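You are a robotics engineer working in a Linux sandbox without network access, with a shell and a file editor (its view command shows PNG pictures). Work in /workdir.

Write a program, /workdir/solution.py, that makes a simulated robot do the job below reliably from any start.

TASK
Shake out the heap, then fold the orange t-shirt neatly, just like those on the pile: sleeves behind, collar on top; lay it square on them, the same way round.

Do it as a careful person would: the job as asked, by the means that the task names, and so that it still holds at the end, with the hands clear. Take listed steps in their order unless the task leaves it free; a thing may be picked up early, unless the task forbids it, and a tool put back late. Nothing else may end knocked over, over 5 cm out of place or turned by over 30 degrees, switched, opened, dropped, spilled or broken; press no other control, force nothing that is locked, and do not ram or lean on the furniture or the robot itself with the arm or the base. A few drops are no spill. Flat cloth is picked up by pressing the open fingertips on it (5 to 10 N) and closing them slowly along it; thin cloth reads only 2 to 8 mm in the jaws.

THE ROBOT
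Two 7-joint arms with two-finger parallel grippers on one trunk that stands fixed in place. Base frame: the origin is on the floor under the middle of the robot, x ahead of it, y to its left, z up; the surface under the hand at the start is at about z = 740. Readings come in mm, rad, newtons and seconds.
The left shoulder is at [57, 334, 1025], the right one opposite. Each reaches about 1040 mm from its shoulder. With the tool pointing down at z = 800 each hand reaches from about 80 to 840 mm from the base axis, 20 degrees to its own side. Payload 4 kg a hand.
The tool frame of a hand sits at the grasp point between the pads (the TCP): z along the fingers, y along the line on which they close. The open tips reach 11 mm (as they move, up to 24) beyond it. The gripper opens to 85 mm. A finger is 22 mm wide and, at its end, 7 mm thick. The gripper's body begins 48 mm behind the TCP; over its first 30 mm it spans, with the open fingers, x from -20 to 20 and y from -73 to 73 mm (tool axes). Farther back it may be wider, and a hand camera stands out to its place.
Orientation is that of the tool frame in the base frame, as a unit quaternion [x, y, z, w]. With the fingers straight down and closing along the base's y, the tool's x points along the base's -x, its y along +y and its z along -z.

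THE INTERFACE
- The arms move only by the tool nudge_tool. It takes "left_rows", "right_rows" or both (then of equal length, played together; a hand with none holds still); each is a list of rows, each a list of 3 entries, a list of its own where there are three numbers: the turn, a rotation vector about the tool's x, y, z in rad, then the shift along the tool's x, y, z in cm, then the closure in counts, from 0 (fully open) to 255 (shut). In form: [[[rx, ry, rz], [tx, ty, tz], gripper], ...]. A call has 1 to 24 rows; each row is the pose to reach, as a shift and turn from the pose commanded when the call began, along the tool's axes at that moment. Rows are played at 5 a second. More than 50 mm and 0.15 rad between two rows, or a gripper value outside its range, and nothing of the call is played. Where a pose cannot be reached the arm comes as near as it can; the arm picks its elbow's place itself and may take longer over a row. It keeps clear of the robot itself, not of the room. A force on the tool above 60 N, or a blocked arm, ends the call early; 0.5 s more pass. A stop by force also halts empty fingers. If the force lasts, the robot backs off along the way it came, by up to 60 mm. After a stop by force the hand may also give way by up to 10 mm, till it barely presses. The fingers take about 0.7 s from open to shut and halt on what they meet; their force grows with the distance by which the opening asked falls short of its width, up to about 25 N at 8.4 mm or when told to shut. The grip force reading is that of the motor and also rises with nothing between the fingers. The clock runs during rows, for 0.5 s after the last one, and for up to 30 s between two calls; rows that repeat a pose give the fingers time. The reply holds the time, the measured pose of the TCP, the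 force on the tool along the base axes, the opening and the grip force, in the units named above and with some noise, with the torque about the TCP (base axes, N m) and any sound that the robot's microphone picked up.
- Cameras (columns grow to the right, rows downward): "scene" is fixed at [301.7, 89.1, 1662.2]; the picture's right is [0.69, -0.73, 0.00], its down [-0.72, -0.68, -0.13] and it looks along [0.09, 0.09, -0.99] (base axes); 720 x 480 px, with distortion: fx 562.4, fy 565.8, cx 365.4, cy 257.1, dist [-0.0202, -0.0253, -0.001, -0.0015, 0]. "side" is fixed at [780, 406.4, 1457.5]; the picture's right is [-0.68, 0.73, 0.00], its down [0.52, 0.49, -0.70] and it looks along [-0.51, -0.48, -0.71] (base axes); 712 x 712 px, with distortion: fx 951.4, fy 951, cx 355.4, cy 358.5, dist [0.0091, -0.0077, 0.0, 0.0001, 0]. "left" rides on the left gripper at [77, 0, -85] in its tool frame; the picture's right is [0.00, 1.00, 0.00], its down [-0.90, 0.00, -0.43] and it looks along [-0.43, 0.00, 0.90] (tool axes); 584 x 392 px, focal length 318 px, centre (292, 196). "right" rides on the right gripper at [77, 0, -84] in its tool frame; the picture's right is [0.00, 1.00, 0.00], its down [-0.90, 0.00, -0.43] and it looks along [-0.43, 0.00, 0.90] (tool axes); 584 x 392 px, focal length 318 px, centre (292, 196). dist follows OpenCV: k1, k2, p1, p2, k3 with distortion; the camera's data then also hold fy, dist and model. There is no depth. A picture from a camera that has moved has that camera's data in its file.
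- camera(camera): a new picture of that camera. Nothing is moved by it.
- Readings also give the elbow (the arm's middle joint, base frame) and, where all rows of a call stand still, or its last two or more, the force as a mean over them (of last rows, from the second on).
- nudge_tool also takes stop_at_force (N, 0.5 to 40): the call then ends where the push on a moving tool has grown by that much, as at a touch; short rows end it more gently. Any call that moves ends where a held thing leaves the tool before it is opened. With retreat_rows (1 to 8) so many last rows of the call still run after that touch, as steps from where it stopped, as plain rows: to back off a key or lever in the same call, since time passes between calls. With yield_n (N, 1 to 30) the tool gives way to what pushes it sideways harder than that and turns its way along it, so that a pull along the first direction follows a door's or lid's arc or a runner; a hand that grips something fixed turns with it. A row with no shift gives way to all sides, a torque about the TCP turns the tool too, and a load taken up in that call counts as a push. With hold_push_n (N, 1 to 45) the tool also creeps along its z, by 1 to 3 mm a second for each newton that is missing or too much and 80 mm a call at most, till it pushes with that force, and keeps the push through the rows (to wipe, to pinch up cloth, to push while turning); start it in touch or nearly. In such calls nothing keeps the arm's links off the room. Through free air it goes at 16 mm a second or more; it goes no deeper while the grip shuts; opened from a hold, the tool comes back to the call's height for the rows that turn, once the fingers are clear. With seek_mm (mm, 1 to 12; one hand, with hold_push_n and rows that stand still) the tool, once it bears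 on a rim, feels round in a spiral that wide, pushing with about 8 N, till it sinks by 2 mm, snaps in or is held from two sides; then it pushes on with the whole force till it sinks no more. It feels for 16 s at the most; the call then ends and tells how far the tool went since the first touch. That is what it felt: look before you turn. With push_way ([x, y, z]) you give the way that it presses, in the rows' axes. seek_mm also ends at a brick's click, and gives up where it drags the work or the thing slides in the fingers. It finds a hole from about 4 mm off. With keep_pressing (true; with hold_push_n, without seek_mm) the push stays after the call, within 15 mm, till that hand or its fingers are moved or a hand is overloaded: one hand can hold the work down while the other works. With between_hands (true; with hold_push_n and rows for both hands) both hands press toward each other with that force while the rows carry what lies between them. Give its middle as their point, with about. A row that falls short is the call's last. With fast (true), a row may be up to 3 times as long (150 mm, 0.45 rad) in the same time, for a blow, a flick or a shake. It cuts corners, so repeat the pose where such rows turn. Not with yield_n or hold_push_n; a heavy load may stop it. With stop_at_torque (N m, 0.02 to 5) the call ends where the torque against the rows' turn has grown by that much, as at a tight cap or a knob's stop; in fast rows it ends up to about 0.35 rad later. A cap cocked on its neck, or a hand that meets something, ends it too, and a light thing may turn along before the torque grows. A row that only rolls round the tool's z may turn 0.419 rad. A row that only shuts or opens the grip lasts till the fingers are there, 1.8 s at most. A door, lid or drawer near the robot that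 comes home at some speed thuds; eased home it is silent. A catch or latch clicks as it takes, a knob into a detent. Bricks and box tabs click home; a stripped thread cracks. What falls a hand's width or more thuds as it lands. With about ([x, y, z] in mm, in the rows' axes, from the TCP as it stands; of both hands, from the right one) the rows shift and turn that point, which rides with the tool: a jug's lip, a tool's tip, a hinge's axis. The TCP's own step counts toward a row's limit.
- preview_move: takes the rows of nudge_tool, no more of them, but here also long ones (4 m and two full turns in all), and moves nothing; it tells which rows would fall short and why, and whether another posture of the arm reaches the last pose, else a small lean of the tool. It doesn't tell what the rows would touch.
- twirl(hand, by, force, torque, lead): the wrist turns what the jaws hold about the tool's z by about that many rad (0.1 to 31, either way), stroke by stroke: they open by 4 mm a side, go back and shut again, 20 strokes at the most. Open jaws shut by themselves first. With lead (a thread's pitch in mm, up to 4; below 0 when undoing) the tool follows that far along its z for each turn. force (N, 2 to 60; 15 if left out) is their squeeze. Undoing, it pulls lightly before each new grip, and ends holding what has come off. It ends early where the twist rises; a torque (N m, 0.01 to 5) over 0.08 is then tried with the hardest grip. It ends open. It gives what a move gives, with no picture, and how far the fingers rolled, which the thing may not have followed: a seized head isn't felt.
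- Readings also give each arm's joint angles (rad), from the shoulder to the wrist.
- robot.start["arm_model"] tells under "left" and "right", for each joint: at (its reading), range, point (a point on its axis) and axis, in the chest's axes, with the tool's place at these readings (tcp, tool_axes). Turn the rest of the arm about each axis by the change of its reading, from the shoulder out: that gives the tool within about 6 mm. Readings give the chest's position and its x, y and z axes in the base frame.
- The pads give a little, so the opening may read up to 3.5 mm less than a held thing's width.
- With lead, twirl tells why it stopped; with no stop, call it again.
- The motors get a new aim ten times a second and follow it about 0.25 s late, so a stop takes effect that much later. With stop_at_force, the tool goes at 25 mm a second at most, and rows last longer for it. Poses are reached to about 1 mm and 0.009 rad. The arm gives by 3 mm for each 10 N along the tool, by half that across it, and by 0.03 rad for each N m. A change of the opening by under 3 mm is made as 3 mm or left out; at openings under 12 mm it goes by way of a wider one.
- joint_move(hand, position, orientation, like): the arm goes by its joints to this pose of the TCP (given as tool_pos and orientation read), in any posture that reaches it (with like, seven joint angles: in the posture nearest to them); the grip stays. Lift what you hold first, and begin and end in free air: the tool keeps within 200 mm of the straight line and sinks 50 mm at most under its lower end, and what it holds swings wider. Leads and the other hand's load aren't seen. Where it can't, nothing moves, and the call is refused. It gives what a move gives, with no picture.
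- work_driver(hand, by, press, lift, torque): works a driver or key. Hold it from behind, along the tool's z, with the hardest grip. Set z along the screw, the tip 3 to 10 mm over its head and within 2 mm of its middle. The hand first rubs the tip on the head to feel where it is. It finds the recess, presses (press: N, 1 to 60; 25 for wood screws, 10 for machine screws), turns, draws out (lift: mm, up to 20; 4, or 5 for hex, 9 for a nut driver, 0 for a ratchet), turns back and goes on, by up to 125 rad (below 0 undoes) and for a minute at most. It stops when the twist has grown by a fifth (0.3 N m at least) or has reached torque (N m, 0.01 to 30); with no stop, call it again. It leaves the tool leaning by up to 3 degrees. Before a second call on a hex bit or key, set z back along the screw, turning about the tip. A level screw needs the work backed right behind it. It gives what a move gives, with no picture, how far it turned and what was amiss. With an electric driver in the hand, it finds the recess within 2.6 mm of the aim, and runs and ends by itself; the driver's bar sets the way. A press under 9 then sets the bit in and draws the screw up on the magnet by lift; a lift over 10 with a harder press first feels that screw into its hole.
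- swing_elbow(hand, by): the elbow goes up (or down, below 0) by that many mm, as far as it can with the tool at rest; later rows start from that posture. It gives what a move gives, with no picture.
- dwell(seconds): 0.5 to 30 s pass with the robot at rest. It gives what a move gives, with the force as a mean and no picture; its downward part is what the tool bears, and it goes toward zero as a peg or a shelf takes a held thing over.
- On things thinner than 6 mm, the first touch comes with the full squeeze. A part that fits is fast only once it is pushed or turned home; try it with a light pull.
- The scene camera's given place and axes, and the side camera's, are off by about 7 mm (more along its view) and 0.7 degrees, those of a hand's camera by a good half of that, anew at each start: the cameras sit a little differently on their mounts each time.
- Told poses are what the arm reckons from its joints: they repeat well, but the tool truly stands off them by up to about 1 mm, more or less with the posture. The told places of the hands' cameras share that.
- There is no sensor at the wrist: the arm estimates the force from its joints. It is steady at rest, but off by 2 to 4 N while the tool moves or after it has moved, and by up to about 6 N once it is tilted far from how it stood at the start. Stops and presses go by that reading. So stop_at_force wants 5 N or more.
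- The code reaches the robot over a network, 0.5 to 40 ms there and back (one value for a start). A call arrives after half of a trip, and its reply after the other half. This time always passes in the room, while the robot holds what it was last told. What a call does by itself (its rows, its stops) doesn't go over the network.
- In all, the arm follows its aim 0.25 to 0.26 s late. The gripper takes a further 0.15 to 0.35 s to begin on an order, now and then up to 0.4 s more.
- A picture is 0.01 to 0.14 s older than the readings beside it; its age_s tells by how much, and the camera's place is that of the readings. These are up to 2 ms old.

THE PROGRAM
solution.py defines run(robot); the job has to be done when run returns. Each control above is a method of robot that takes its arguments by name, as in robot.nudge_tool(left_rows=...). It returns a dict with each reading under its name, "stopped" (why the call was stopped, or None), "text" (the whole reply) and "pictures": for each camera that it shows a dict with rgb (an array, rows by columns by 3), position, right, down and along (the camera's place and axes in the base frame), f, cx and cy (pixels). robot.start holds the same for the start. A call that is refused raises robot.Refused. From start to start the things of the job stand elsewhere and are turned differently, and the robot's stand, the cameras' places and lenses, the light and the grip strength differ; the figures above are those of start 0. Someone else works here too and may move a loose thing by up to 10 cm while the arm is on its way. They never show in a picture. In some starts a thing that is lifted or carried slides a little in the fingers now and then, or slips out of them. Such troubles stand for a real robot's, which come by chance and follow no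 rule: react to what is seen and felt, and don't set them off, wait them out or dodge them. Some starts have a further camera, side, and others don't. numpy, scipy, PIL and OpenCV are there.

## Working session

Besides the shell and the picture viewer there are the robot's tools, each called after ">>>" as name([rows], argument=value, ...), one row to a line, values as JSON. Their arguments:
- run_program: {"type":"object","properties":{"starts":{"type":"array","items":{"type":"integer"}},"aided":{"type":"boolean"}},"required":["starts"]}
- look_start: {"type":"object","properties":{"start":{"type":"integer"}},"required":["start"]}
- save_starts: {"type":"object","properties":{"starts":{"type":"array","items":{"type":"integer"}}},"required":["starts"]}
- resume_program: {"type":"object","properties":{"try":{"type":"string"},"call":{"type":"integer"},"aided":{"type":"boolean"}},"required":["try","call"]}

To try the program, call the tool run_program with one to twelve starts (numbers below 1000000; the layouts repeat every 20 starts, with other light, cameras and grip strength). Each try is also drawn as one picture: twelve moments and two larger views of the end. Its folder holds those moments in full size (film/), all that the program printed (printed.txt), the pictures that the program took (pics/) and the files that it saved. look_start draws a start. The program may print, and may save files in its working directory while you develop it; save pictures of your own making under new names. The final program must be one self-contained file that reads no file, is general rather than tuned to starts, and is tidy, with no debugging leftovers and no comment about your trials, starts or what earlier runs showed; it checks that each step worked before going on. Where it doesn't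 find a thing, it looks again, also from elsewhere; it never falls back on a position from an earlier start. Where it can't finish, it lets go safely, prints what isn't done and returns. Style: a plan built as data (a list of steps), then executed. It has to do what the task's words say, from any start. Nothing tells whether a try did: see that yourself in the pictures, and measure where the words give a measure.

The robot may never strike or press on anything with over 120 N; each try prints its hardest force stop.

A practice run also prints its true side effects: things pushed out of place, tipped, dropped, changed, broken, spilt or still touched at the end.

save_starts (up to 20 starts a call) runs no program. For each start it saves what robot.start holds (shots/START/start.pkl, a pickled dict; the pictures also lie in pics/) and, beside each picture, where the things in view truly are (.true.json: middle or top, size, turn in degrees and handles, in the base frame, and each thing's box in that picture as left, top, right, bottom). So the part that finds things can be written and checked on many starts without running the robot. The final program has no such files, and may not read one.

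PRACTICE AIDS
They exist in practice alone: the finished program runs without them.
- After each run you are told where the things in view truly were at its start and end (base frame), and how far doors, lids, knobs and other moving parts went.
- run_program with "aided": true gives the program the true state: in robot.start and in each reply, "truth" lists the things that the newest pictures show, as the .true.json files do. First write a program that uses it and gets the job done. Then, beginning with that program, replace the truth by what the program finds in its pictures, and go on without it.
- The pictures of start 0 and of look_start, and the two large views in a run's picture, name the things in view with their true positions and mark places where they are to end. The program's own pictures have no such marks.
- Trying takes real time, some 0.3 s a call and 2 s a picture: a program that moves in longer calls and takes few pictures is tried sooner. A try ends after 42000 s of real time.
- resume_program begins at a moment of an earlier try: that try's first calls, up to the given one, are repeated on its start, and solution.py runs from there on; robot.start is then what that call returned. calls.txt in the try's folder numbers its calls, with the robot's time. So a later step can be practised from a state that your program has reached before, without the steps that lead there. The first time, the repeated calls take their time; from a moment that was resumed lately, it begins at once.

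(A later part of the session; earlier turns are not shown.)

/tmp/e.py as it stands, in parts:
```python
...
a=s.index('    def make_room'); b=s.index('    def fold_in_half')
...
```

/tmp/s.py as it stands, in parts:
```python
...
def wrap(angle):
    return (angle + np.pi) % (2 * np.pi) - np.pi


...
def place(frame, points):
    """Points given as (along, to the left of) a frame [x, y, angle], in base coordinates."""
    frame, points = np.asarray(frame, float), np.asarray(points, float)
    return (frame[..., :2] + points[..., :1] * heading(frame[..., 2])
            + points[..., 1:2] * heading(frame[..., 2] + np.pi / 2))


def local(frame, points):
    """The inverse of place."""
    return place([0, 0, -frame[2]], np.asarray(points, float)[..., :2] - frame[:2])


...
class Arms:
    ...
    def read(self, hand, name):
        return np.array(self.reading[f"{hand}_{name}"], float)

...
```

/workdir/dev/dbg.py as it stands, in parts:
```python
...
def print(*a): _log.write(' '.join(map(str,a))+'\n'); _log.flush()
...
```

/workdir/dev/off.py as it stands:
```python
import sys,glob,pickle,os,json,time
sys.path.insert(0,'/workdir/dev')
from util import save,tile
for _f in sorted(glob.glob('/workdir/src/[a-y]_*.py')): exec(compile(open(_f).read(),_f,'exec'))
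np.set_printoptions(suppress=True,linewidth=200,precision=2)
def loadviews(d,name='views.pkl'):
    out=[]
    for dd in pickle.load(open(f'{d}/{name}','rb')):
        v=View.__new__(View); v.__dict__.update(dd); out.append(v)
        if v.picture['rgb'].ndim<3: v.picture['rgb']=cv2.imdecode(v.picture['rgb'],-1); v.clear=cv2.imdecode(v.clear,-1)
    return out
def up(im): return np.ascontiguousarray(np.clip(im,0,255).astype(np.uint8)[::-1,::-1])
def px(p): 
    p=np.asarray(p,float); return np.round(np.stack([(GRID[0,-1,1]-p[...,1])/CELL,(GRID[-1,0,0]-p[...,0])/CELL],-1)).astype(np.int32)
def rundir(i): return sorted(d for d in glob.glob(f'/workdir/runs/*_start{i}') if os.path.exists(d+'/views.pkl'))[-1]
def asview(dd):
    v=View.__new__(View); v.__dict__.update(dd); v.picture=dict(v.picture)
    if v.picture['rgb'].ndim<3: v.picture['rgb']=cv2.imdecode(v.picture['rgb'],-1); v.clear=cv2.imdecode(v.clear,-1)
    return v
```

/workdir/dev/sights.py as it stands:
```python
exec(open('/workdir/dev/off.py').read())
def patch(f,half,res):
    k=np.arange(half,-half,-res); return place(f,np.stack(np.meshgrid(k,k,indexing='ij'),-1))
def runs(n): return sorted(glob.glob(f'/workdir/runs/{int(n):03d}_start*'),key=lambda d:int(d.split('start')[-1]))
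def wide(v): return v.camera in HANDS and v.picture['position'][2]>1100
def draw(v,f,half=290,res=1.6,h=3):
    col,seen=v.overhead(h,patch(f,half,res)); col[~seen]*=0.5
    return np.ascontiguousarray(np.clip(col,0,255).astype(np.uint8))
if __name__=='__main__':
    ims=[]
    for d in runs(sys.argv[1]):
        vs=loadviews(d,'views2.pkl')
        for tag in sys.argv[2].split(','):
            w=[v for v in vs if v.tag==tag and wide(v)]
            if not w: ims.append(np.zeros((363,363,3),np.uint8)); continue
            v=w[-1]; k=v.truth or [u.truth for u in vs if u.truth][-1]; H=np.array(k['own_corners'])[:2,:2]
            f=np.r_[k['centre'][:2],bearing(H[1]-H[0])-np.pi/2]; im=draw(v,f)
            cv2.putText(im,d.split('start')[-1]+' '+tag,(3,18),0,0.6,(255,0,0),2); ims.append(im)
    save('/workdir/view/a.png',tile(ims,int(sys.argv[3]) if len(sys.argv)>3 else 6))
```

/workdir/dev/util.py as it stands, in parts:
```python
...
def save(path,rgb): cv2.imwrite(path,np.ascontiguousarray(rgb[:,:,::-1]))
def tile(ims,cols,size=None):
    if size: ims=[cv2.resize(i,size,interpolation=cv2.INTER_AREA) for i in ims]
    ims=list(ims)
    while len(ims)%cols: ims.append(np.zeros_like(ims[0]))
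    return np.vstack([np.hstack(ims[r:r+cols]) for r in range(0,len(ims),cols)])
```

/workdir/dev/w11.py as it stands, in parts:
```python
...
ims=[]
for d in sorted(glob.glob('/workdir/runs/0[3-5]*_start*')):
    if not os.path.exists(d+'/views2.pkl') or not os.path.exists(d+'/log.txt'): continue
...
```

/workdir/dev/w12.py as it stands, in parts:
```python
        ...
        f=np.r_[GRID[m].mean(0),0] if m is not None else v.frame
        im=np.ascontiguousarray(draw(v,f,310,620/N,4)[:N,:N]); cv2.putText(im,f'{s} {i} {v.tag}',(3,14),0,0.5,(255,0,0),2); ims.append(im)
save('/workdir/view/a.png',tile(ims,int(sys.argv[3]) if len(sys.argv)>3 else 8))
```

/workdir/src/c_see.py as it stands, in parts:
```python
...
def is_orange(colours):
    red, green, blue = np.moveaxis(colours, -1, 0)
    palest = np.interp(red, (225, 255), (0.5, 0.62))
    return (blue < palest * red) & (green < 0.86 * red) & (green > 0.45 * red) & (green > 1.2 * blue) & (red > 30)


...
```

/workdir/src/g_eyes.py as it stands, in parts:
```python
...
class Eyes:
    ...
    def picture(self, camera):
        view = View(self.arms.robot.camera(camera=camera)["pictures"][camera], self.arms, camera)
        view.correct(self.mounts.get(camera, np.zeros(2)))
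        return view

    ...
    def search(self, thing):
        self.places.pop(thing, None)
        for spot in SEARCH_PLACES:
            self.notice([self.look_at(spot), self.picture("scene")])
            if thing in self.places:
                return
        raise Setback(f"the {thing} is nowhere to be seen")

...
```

View /workdir/view/a.png

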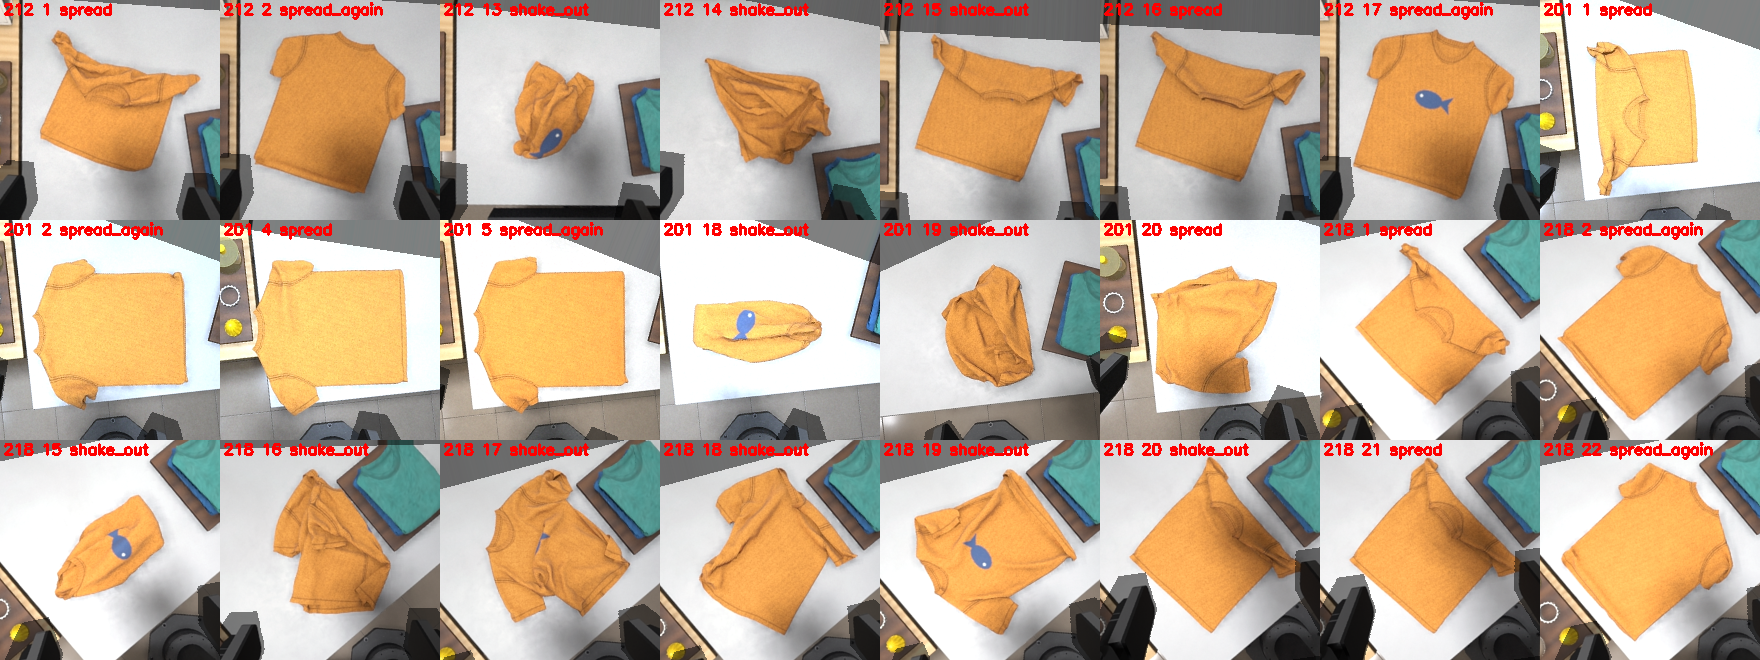

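```bash
cd /workdir && sed -n '/== spread$/,/== line_up/p' runs/054_start201/log.txt | grep -v "approach\|let_go\| press\|carry\|shake t" | sed -E 's/F\[[^]]*\] //g; s/ +/ /g' | cut -c1-190 | head -48; echo; sed -n '/too wide/,/== spread$/p' runs/054_start212/log.txt | sed -E 's/ +/ /g' | cut -c1-250 | head -42 | grep -B8 -A4 "66 N" | head -24; N=260 python dev/w10.py 54/201,54/212,54/218,54/202,54/205,54/200
```

```text
== spread
NOTE hem 1.8
cost 9.3 lift the shirt [ 666. -120. 1.61]
JOB l [558. 6.] [-3.14 0.3 0. 0.45] lean 0.30>0.30 r [844. 32.] [-2.88 0. 0. 0.45] lean 0.58>0.33
[144] pinch t 131.4 l p[558 5 745] w3.2 r p[843 32 747] w2.8
== spread_again
flat [ 667.32 -123.12 1.62] 4.00214 [1, -1] L [157. 157. 155. 155. 154. 185. 203. 179.] R [152. 154. 156. 157. 157. 202. 194. 176.]
== fold_side
flat [ 664.49 -118.45 1.6 ] 10.294673 [-1, 1] L [156. 155. 154. 155. 155. 183. 204. 169.] R [151. 154. 155. 150. 156. 164. 135. 136.]
While about to fold the first sleeve behind: the shirt does not lie flat on its face
== shake_out
NOTE hem 2.6
cost 4.9 lift the shirt [650.73 305.73 4.75]
JOB l [483. 232.] [0. 0. 0. 0.45] lean 0.00>0.00 r [827. 240.] [0.52 0. 0. 0.45] lean 1.04>1.12
[106] pinch t 172.5 l p[483 231 742] w3.2 r p[828 240 752] w5.2
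 !move stopped in row 10 (right hand): the force on the tool changed by as much as was asked {'left': 12, 'right': 13} fast [ 0.39 0.33 -0.66 1.06 0.3 1.25 -1.02] [ 0.12 0.67 -0.48 0.74 0.46
[ 59] stretch t 179.0 l p[ 476 -100 1224] w3.2 r p[ 854 -88 1230] w4.8
== spread
NOTE hem 1.3
cost 9.1 lift the shirt [ 666. -120. 1.61]
JOB l [523. -60.] [-3.14 0.3 0. 0.45] lean 0.30>0.30 r [809. -47.] [-2.88 0. 0. 0.45] lean 0.37>0.33
[142] pinch t 217.4 l p[523 -60 745] w3.6 r p[808 -47 745] w3.2
== spread_again
flat [ 665.55 -123.64 1.6 ] 3.1654286 [1, -1] L [160. 161. 160. 160. 159. 211. 216. 177.] R [160. 159. 160. 159. 161. 204. 197. 178.]
== fold_side
flat [ 664.02 -122.56 1.59] 3.6237397 [1, -1] L [158. 159. 159. 159. 160. 211. 214. 171.] R [159. 160. 159. 160. 159. 202. 195. 174.]
cost 2.3 fold a sleeve in
JOB l [845. 201.] [-2.62 0.5 0. 0.45] lean 0.53>0.44
[ 46] pinch t 260.6 l p[828 202 749] w4.4 r p[ 381 -431 1082] w85.2
== fold_corner
flat [ 670.97 -120.58 1.62] 3.7613873 [1] L [157. 159. 158. 159. 158. 207. 213. 174.] R [ 99. 143. 117. 88. 89. 74. 83. 95.]
cost 0.9 fold a corner in
JOB l [804. -52.] [-2.88 0.5 0. 0.45] lean 0.50>0.53
[ 46] pinch t 283.7 l p[786 -60 747] w2.4 r p[ 381 -430 1082] w85.2
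== fold_side
flat [ 664.35 -125.23 1.6 ] 3.1131716 [1] L [156. 159. 158. 158. 158. 209. 215. 176.] R [83. 80. 85. 89. 91. 75. 84. 95.]
JOB l [449. 188.] [0. 0. 0. 0.45] lean 0.07>0.24 r [ 515. -108.] [-3.14 0. 0. 0.45] lean 0.07>0.24
While about to fold the second sleeve behind: the shirt seems to have been moved
== fold_side
flat [ 664.95 -123.8 1.59] 3.3548682 [1] L [157. 158. 159. 158. 160. 211. 216. 177.] R [84. 79. 86. 89. 89. 88. 89. 94.]
JOB l [451. 191.] [0. 0. 0. 0.45] lean 0.07>0.21 r [ 516. -105.] [-3.14 0. 0. 0.45] lean 0.07>0.25
[ 83] pinch t 311.2 l p[471 192 743] w3.2 r p[ 535 -105 742] w3.2
== fold_corner
flat [ 665.35 -128.19 1.59] 1.8819509 [] L [85. 87. 90. 90. 91. 89. 90. 87.] R [82. 79. 83. 89. 88. 88. 91. 96.]
== make_room
flat [ 664.94 -127.87 1.59] 1.975044 [] L [85. 88. 90. 91. 92. 90. 90. 87.] R [80. 77. 83. 88. 88. 87. 89. 94.]
NOTE [-20,-12,-23]
== fold_in_half

cost 1.6 lift the shirt [756.93 238.64 2.86]
JOB r [456. 257.] [-3.14 0. 0. 0.45] lean 0.13>0.67
[ 41] approach t 377.3 l p[ 380 429 1081] F[1.3, -2.8, 0.9] w84.7 r p[456 257 851] F[-0.7, 1.3, 0.9] w38.5
[ 21] press t 379.0 l p[ 380 429 1081] F[1.3, -3.0, 1.0] w84.7 r p[456 258 745] F[-1.6, 1.3, 4.5] w38.8
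[220] press t 390.1 l p[ 380 429 1081] F[1.2, -3.0, 1.1] w84.7 r p[456 258 745] F[-2.3, 1.6, 7.5] w38.5
[136] pinch t 394.8 l p[ 380 429 1081] F[1.3, -3.0, 0.9] w84.7 r p[456 260 745] F[-3.1, 1.3, 11.8] w2.8
[ 54] carry t 398.1 l p[ 380 429 1081] F[1.1, -3.4, 1.3] w84.7 r p[ 375 347 1217] F[-0.1, 2.1, 1.9] w2.1
[ 42] shake t 400.6 l p[ 379 429 1081] F[1.2, -2.7, 2.5] w84.7 r p[ 372 349 1228] F[0.6, 2.2, 1.0] w2.1
 !move stopped in row 7 (right hand): the force on the tool passed its limit at 66 N (the readings are from after the stop) (hand on the other arm) {'right': 593} [ 1.03 0.63 -0.31 0.79 0.18 1.13 0.08]
[ 24] carry t 402.4 l p[ 386 436 1062] F[4.5, -0.6, 0.0] w84.3 r p[ 340 358 1146] F[-1.7, 0.2, 4.3] w2.1
 !move stopped in row 2 (right hand): the force on the tool changed by as much as was asked {'right': 577} fast [ 1.05 0.66 -0.29 0.76 0.2 1.17 0.05]
[ 33] put_down t 404.7 l p[ 390 438 1056] F[3.5, 0.7, -1.4] w84.0 r p[ 346 356 1132] F[-1.7, 1.4, 3.5] w2.1
While about to shake out the heap: the cloth did not come along: stopped in row 7 (right hand): the force on the tool passed its limit at 66 N (the readings are from after the stop) (hand on the other arm); the commanded pose is now the measured one
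 !move a hand fell short {'right': 152} [ 1.07 0.68 -0.28 0.72 0.2 1.2 0.04]
 !move a hand fell short {'right': 151} [ 1.06 0.68 -0.28 0.72 0.2 1.21 0.04]
[ 27] let_go t 407.4 l p[ 390 438 1056] F[2.5, -1.1, 0.6] w84.7 r p[ 346 354 1133] F[-0.9, 3.3, 1.6] w57.7
== shake_out
201
    l [845. 201.] [-2.62 0.5 0. 0.45] lean 0.53>0.44 w4.4,85.2
    l [451. 191.] [0. 0. 0. 0.45] lean 0.07>0.21 r [ 516. -105.] [-3.14 0. 0. 0.45] lean 0.07>0.25 w3.2,3.2
    l [725. 279.] [-3.14 -0.3 1. 0.45] lean 0.08>0.44 r [593. 277.] [-3.14 0.5 0. 0.45] lean 0.58>0.61 w4.0,3.6
212
    l [298. 216.] [ 0. -0.3 0. 0.45] lean 0.31>0.46 r [572. 96.] [ 0. -0.3 0. 0.45] lean 0.07>0.34 w3.5,2.8
    l [691. 436.] [-3.14 0. 0. 0.45] lean 0.07>0.35 w2.8,85.0
    l [726. 301.] [ 0. -0.3 1. 0.45] lean 0.30>0.30 r [684. 176.] [-0.26 0.5 0. 0.45] lean 0.49>0.53 w5.9,3.8
218
    l [473. 247.] [0. 0. 0. 0.45] lean 0.07>0.35 w4.0,85.3
    l [768. 507.] [-2.88 0.5 0. 0.45] lean 0.49>0.53 w4.3,85.3
    l [611. 288.] [ 0. -0.3 0. 0.45] lean 0.31>0.46 r [535. 181.] [ 0. -0.3 0. 0.45] lean 0.09>0.31 w5.0,3.6
202
    l [859. 304.] [-3.14 -0.3 0. 0.45] lean 0.38>0.52 r [562. 269.] [-2.88 0.5 0. 0.45] lean 0.49>0.53 w4.0,4.4
    l [557. -35.] [-3.14 -0.3 0. 0.45] lean 0.31>0.46 r [856. -75.] [ 0. -0.3 0. 0.45] lean 0.55>0.79 w3.6,4.0
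    l [691. -1.] [0. 0. 0. 0.45] lean 0.11>0.35 r [575. -63.] [-3.14 -0.3 1. 0.45] lean 0.31>0.30 w6.8,4.0
205
    r [ 346. -342.] [-3.14 -0.3 0. 0.45] lean 0.31>0.46 w85.1,4.5
    r [ 565. -657.] [ 0. -0.3 0. 0.45] lean 0.31>0.46 w85.1,4.8
    l [ 466. -342.] [-3.14 -0.3 0. 0.45] lean 0.33>0.83 r [ 535. -455.] [-3.14 -0.3 0. 0.45] lean 0.31>0.46 w4.5,4.0
200
    l [ 393. -150.] [0. 0. 0. 0.45] lean 0.07>0.35 r [ 691. -197.] [0. 0. 0. 0.45] lean 0.07>0.33 w3.6,4.0
    l [687. 197.] [-3.14 0. 0. 0.45] lean 0.07>0.32 r [390. 151.] [-3.14 0. 0. 0.45] lean 0.07>0.35 w3.2,2.9
    l [689. 19.] [-2.88 0.5 1. 0.45] lean 0.49>0.50 r [630. -99.] [0. 0.3 0. 0.45] lean 0.31>0.46 w4.3,3.6
```

View /workdir/view/a.png

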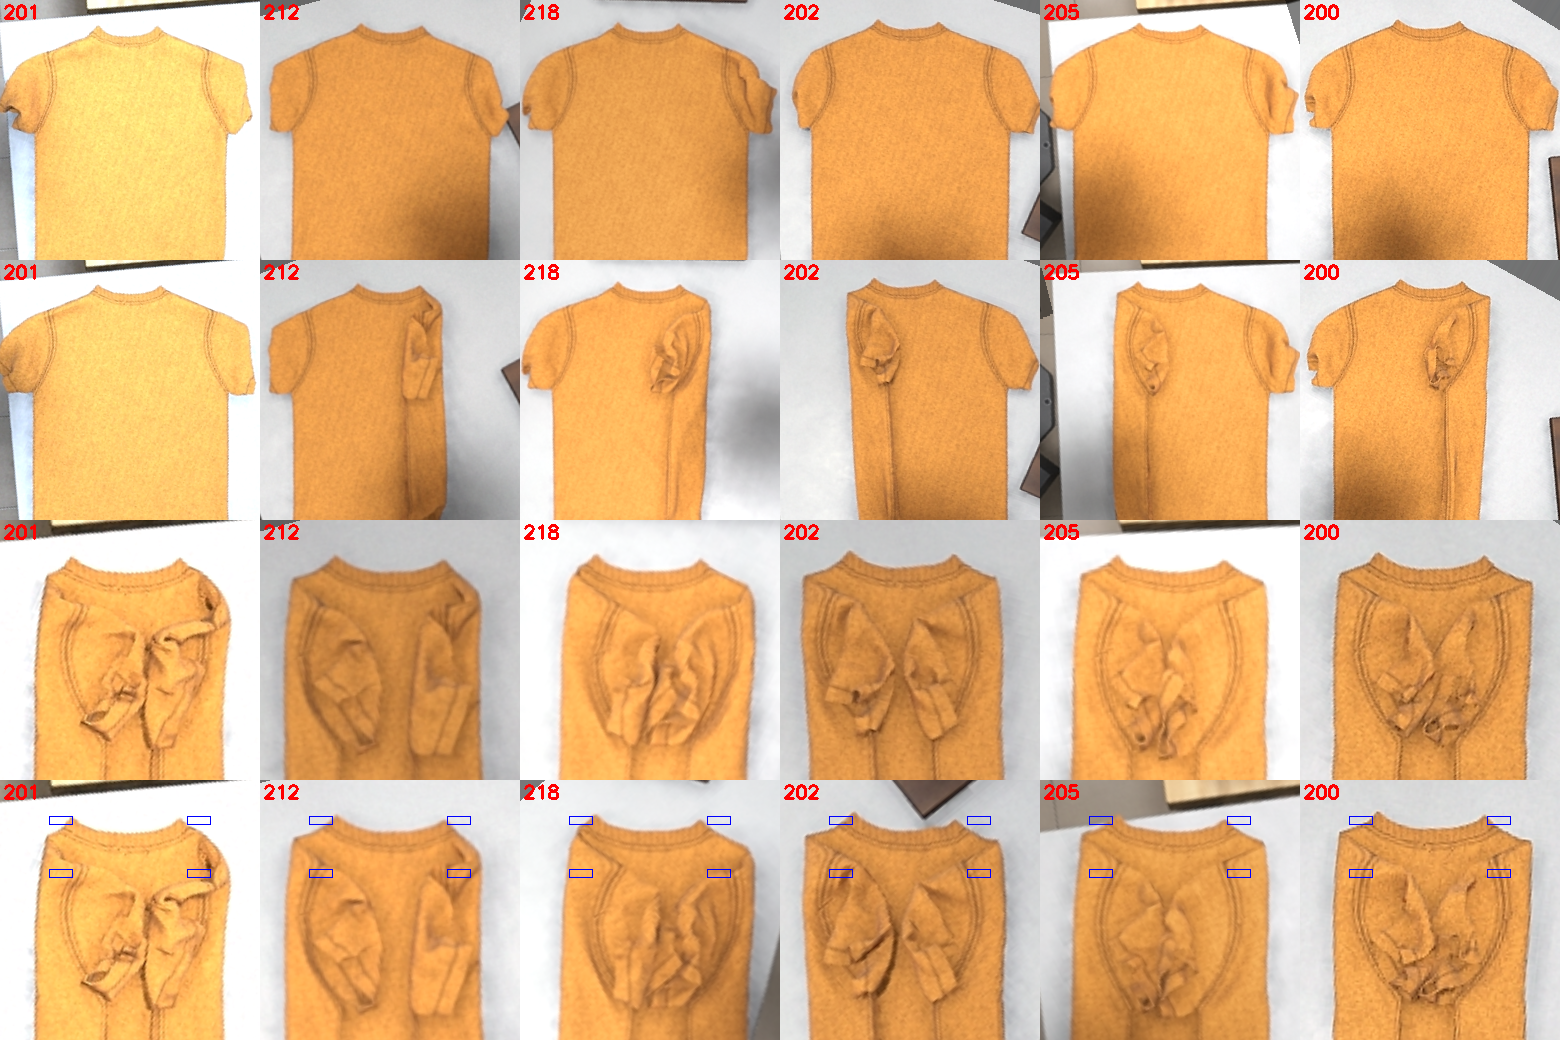

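```bash
cd /workdir && cat dev/w7.py; python dev/w7.py 54 201,212,218,202,200,205
```

```text
exec(open('/workdir/dev/sights.py').read().split("if __name__")[0])
import re
cols=[]; N=int(os.environ.get('N',330))
for n in sys.argv[1].split(','):
  for d in runs(n):
    s=d.split('start')[-1]
    if sys.argv[2]!='all' and s not in sys.argv[2].split(','): continue
    vs=pickle.load(open(d+'/views2.pkl','rb')); ims=[]
    t=open(d+'/log.txt').read().split('== lay_on_pile')[1]; w=re.findall(r' w([0-9.]+)',re.search(r'pinch.*',t)[0]); job=re.search(r'JOB.*?\] (.*)',t)[1]; print(s,w,job,re.search(r'pinch.*',t)[0][-50:])
    for tag,look,h in (('line_up','see_packet',12),('lay_on_pile','see_packet',12),('pat','see_packet',64),('stand_back','see_packet',64)):
        w=[v for v in vs if v['tag']==tag and v['look']==look]
        if not w: ims.append(np.zeros((N,N,3),np.uint8)); continue
        v=asview(w[0]); half=140; im=np.ascontiguousarray(draw(v,v.pile if h>20 else v.frame,half,2*half/N,h)[:N,:N]); k=N/2/half
        cv2.rectangle(im,(int(N/2-94.5*k),int(N/2-114*k)),(int(N/2+94.5*k),int(N/2+114*k)),(0,0,255),1)
        cv2.putText(im,s,(3,18),0,0.6,(255,0,0),2); ims.append(im)
    cols.append(np.vstack(ims))
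save('/workdir/view/a.png',np.hstack(cols))
200 ['85.3', '11.2'] [0.   0.   0.   0.45] lean 0.50>0.00 ] w85.3 r p[430 -81 747] F[-0.9, -3.1, 10.8] w11.2
201 ['84.8', '8.0'] [0.   0.   0.   0.45] lean 0.54>0.00 .1] w84.8 r p[760 -89 747] F[-1.9, -2.0, 5.4] w8.0
202 ['7.2', '85.1'] [0.   0.5  0.   0.45] lean 0.71>0.61 ] w7.2 r p[ 380 -430 1079] F[-1.5, 0.5, 1.4] w85.1
205 ['85.1', '8.0'] [ 0.   -0.3   0.    0.45] lean 0.58>0.30 w85.1 r p[ 225 -614  747] F[-1.8, -6.6, 14.1] w8.0
212 ['84.7', '2.8'] [-3.14  0.    0.    0.45] lean 0.13>0.67 .9] w84.7 r p[456 260 745] F[-3.1, 1.3, 11.8] w2.8
218 ['7.6', '85.3'] [0.   0.   0.   0.45] lean 0.50>0.35 1] w7.6 r p[ 378 -431 1078] F[0.0, 2.1, 0.1] w85.3
```

View /workdir/view/a.png

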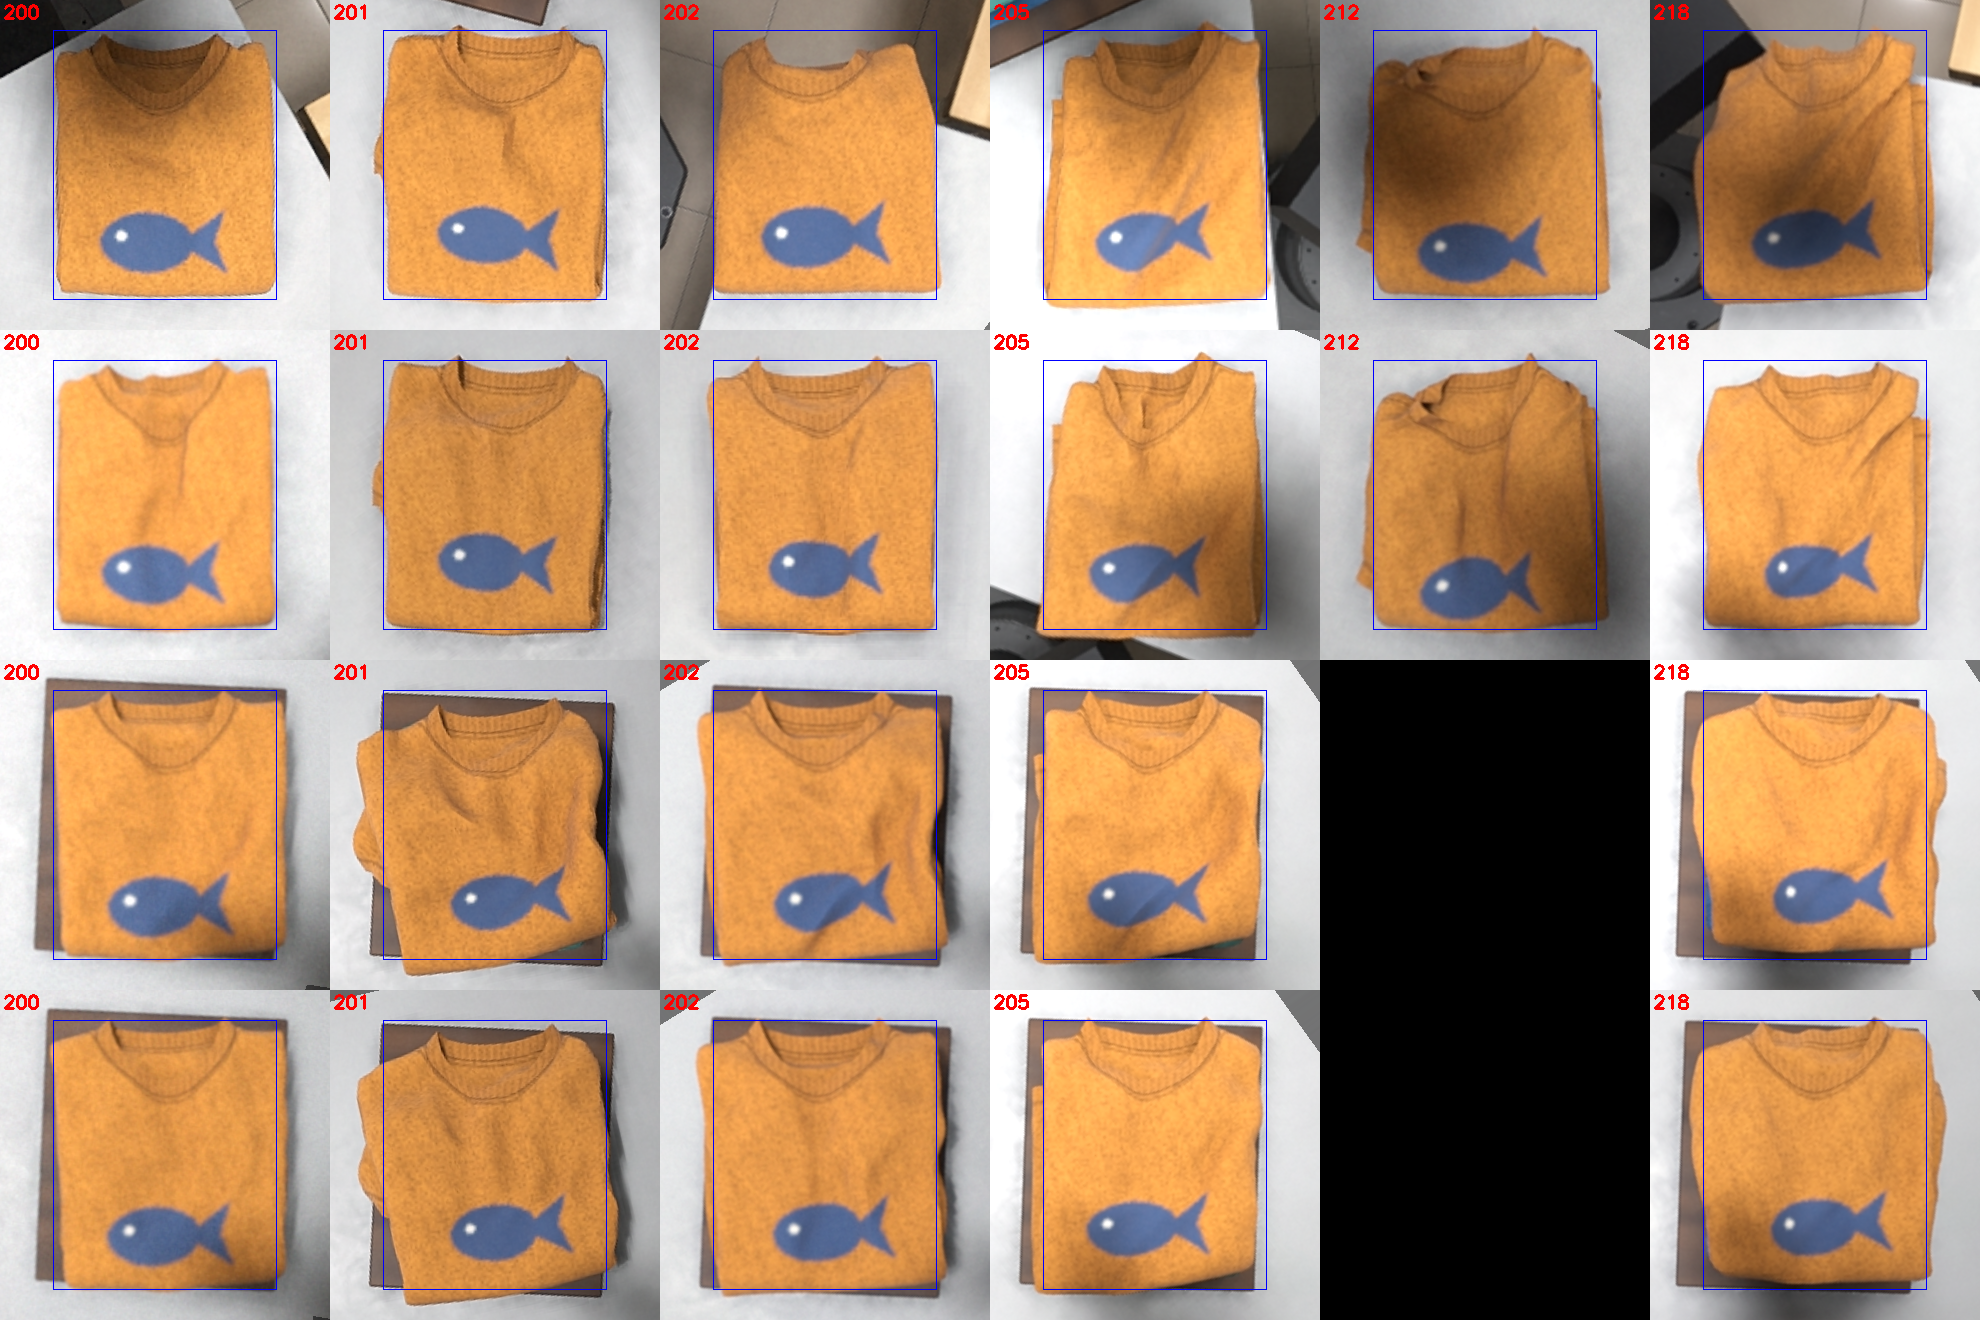

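```bash
cd /workdir && cat > dev/w13.py <<'E'
exec(open('/workdir/dev/sights.py').read().split("if __name__")[0])
import re
rec=[]
for d in sorted(glob.glob('/workdir/runs/0[3-5]*_start*')):
    if int(d.split('/')[-1][:3])<32 or not os.path.exists(d+'/views2.pkl') or not os.path.exists(d+'/log.txt'): continue
    t=open(d+'/log.txt').read()
    if '== survey' not in t: continue
    parts=t.split('== '); vs=None
    k=-1
    for p in parts:
        if p.startswith('fold_corner'): k+=1
        if not p.startswith('fold_side') or 'let_go' not in p or 'While' in p: continue
        m=re.search(r'flat \[(.*?)\].* L \[(.*?)\] R \[(.*?)\]',p)
        f,L,R=[np.array(x.split(),float) for x in m.groups()]
        for h,xy,st,l in re.findall(r'([lr]) \[(.*?)\] \[(.*?)\] lean ([0-9.>]+)',re.search(r'JOB.*',p)[0]):
            q=local(f,np.array(xy.split(),float)); st=np.array(st.split(),float)
            if q[0]<200: continue
            side=np.sign(q[1]); tw=wrap(2*st[0])/2*side; e=(L if side>0 else R)[6]
            if abs(tw)>0.2 or e<192:
                vs=vs or pickle.load(open(d+'/views2.pkl','rb'))
                w=[v for v in vs if v['tag']=='fold_corner' and v.get('look')]
                if k+1>=len(w): continue
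                v=asview(w[k+1]); im=draw(v,np.r_[place(f,(345,side*45)),f[2]],100,200/165,5)[:165,:165]
                im=np.ascontiguousarray(im[:,::-1] if side>0 else im)
                sl=st[1]*np.cos(st[0])*(-side)*-1
                cv2.putText(im,f'{tw:.2f} s{sl:.1f} e{e:.0f}',(3,14),0,0.5,(255,0,0),2); cv2.putText(im,d.split('/')[-1].replace('_start','/')+' '+l,(3,160),0,0.4,(0,0,255),1)
                rec.append(((e<192,tw if e>=192 else e),im))
            else: rec.append((None,e))
print(len(rec),np.percentile([e for k,e in rec if k is None],[0,10,50,90,100]))
ims=[i for k,i in sorted([r for r in rec if r[0]],key=lambda r:r[0])]; print(len(ims))
save('/workdir/view/a.png',tile(ims,11))
E
python dev/w13.py
```

```text
Traceback (most recent call last):
  File "/workdir/dev/w13.py", line 15, in <module>
    for h,xy,st,l in re.findall(r'([lr]) \[(.*?)\] \[(.*?)\] lean ([0-9.>]+)',re.search(r'JOB.*',p)[0]):
                                                                              ~~~~~~~~~~~~~~~~~~~~~^^^
TypeError: 'NoneType' object is not subscriptable
```

```bash
cd /workdir && sed -i "s/or 'let_go' not in p/or 'let_go' not in p or 'JOB' not in p/" dev/w13.py && python dev/w13.py
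```

```text
120 [192.  192.1 197.  210.5 238. ]
58
```

View /workdir/view/a.png

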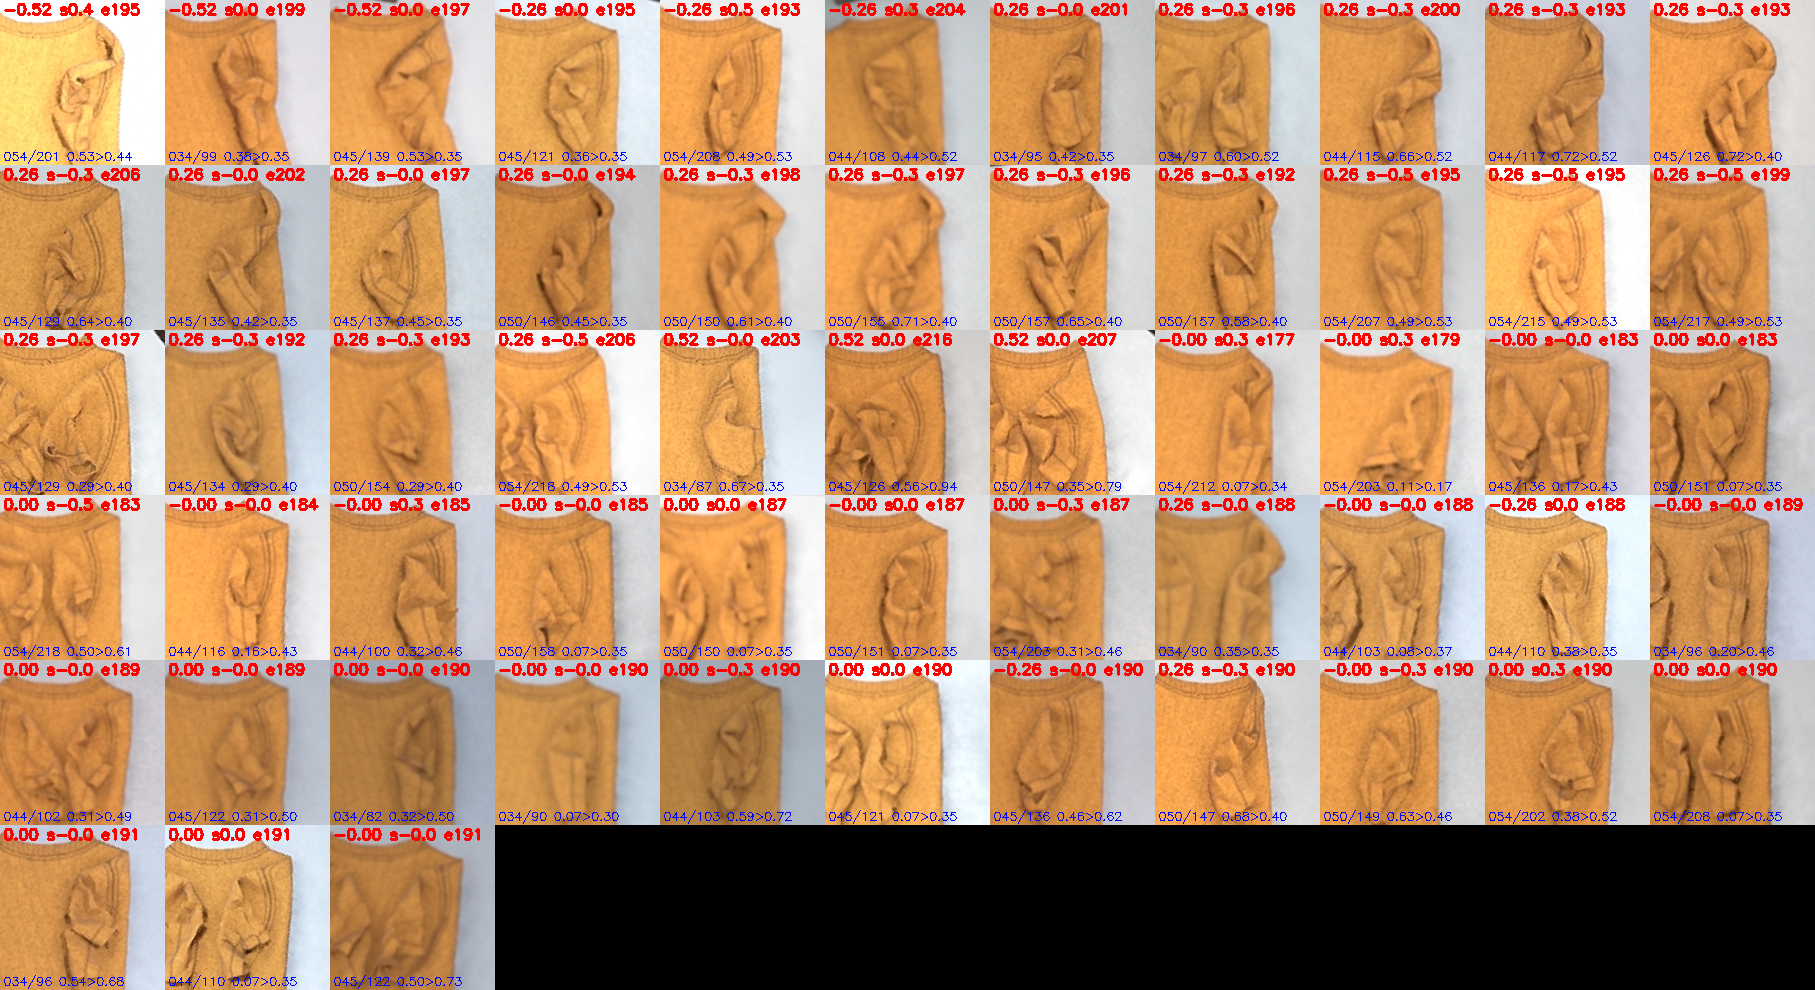

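```bash
cd /workdir && cat > dev/w14.py <<'E'
exec(open('/workdir/dev/sights.py').read().split("if __name__")[0])
def new_orange(colours):
    red, green, blue = np.moveaxis(colours, -1, 0)
    palest, yellowest = np.interp(red, (225, 255), (0.5, 0.62)), np.interp(red, (245, 255), (0.86, 0.97))
    return (blue < palest * red) & (green < yellowest * red) & (green > 0.45 * red) & (green > 1.2 * blue) & (red > 30)
rec=[]
for d in sorted(glob.glob('/workdir/runs/0[45]*_start*')):
    if int(d.split('/')[-1][:3]) not in (44,45,50,54): continue
    best=[]
    for i,v in enumerate(pickle.load(open(d+'/views2.pkl','rb'))):
        v=asview(v); c=v.picture['rgb'].astype(np.float32)+2
        a,b=is_orange(c),new_orange(c); df=cv2.morphologyEx((b&~a).astype(np.uint8),cv2.MORPH_OPEN,np.ones((2,2),np.uint8))>0
        best.append((df.sum(),i,v,a,b))
    n,i,v,a,b=max(best,key=lambda x:x[0]); im=v.picture['rgb'].copy(); im2=im.copy(); im2[b&~a]=(255,0,255)
    im=np.hstack([im,im2]); cv2.putText(im,d.split('/')[-1]+f' {i} {v.tag}',(3,24),0,0.9,(255,0,0),2)
    rec.append((n,cv2.resize(im,None,fx=0.5,fy=0.5,interpolation=cv2.INTER_AREA),d[-12:],np.percentile(v.picture['rgb'][b&~a],[5,50,95],axis=0).astype(int).tolist() if n else 0))
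rec.sort(key=lambda r:-r[0])
for r in rec[:12]: print(r[0],*r[2:])
save('/workdir/view/a.png',tile([r[1] for r in rec[:12]],3))
E
python dev/w14.py
```

```text
33722 054_start201 [[250, 218, 118], [255, 226, 128], [255, 238, 146]]
1144 054_start205 [[248, 214, 27], [255, 229, 47], [255, 244, 74]]
802 045_start139 [[254, 219, 120], [255, 221, 125], [255, 227, 146]]
693 054_start215 [[245, 213, 36], [252, 224, 55], [255, 244, 98]]
605 044_start105 [[254, 220, 129], [255, 221, 139], [255, 225, 148]]
595 050_start157 [[251, 219, 46], [255, 222, 50], [255, 225, 53]]
392 050_start155 [[255, 220, 34], [255, 227, 42], [255, 240, 90]]
360 050_start158 [[246, 215, 47], [255, 229, 54], [255, 234, 79]]
353 054_start218 [[255, 220, 37], [255, 230, 55], [255, 244, 88]]
265 050_start149 [[245, 212, 27], [255, 221, 40], [255, 246, 85]]
256 054_start200 [[246, 212, 36], [252, 220, 55], [255, 241, 97]]
246 050_start124 [[246, 215, 25], [253, 230, 46], [255, 245, 121]]
```

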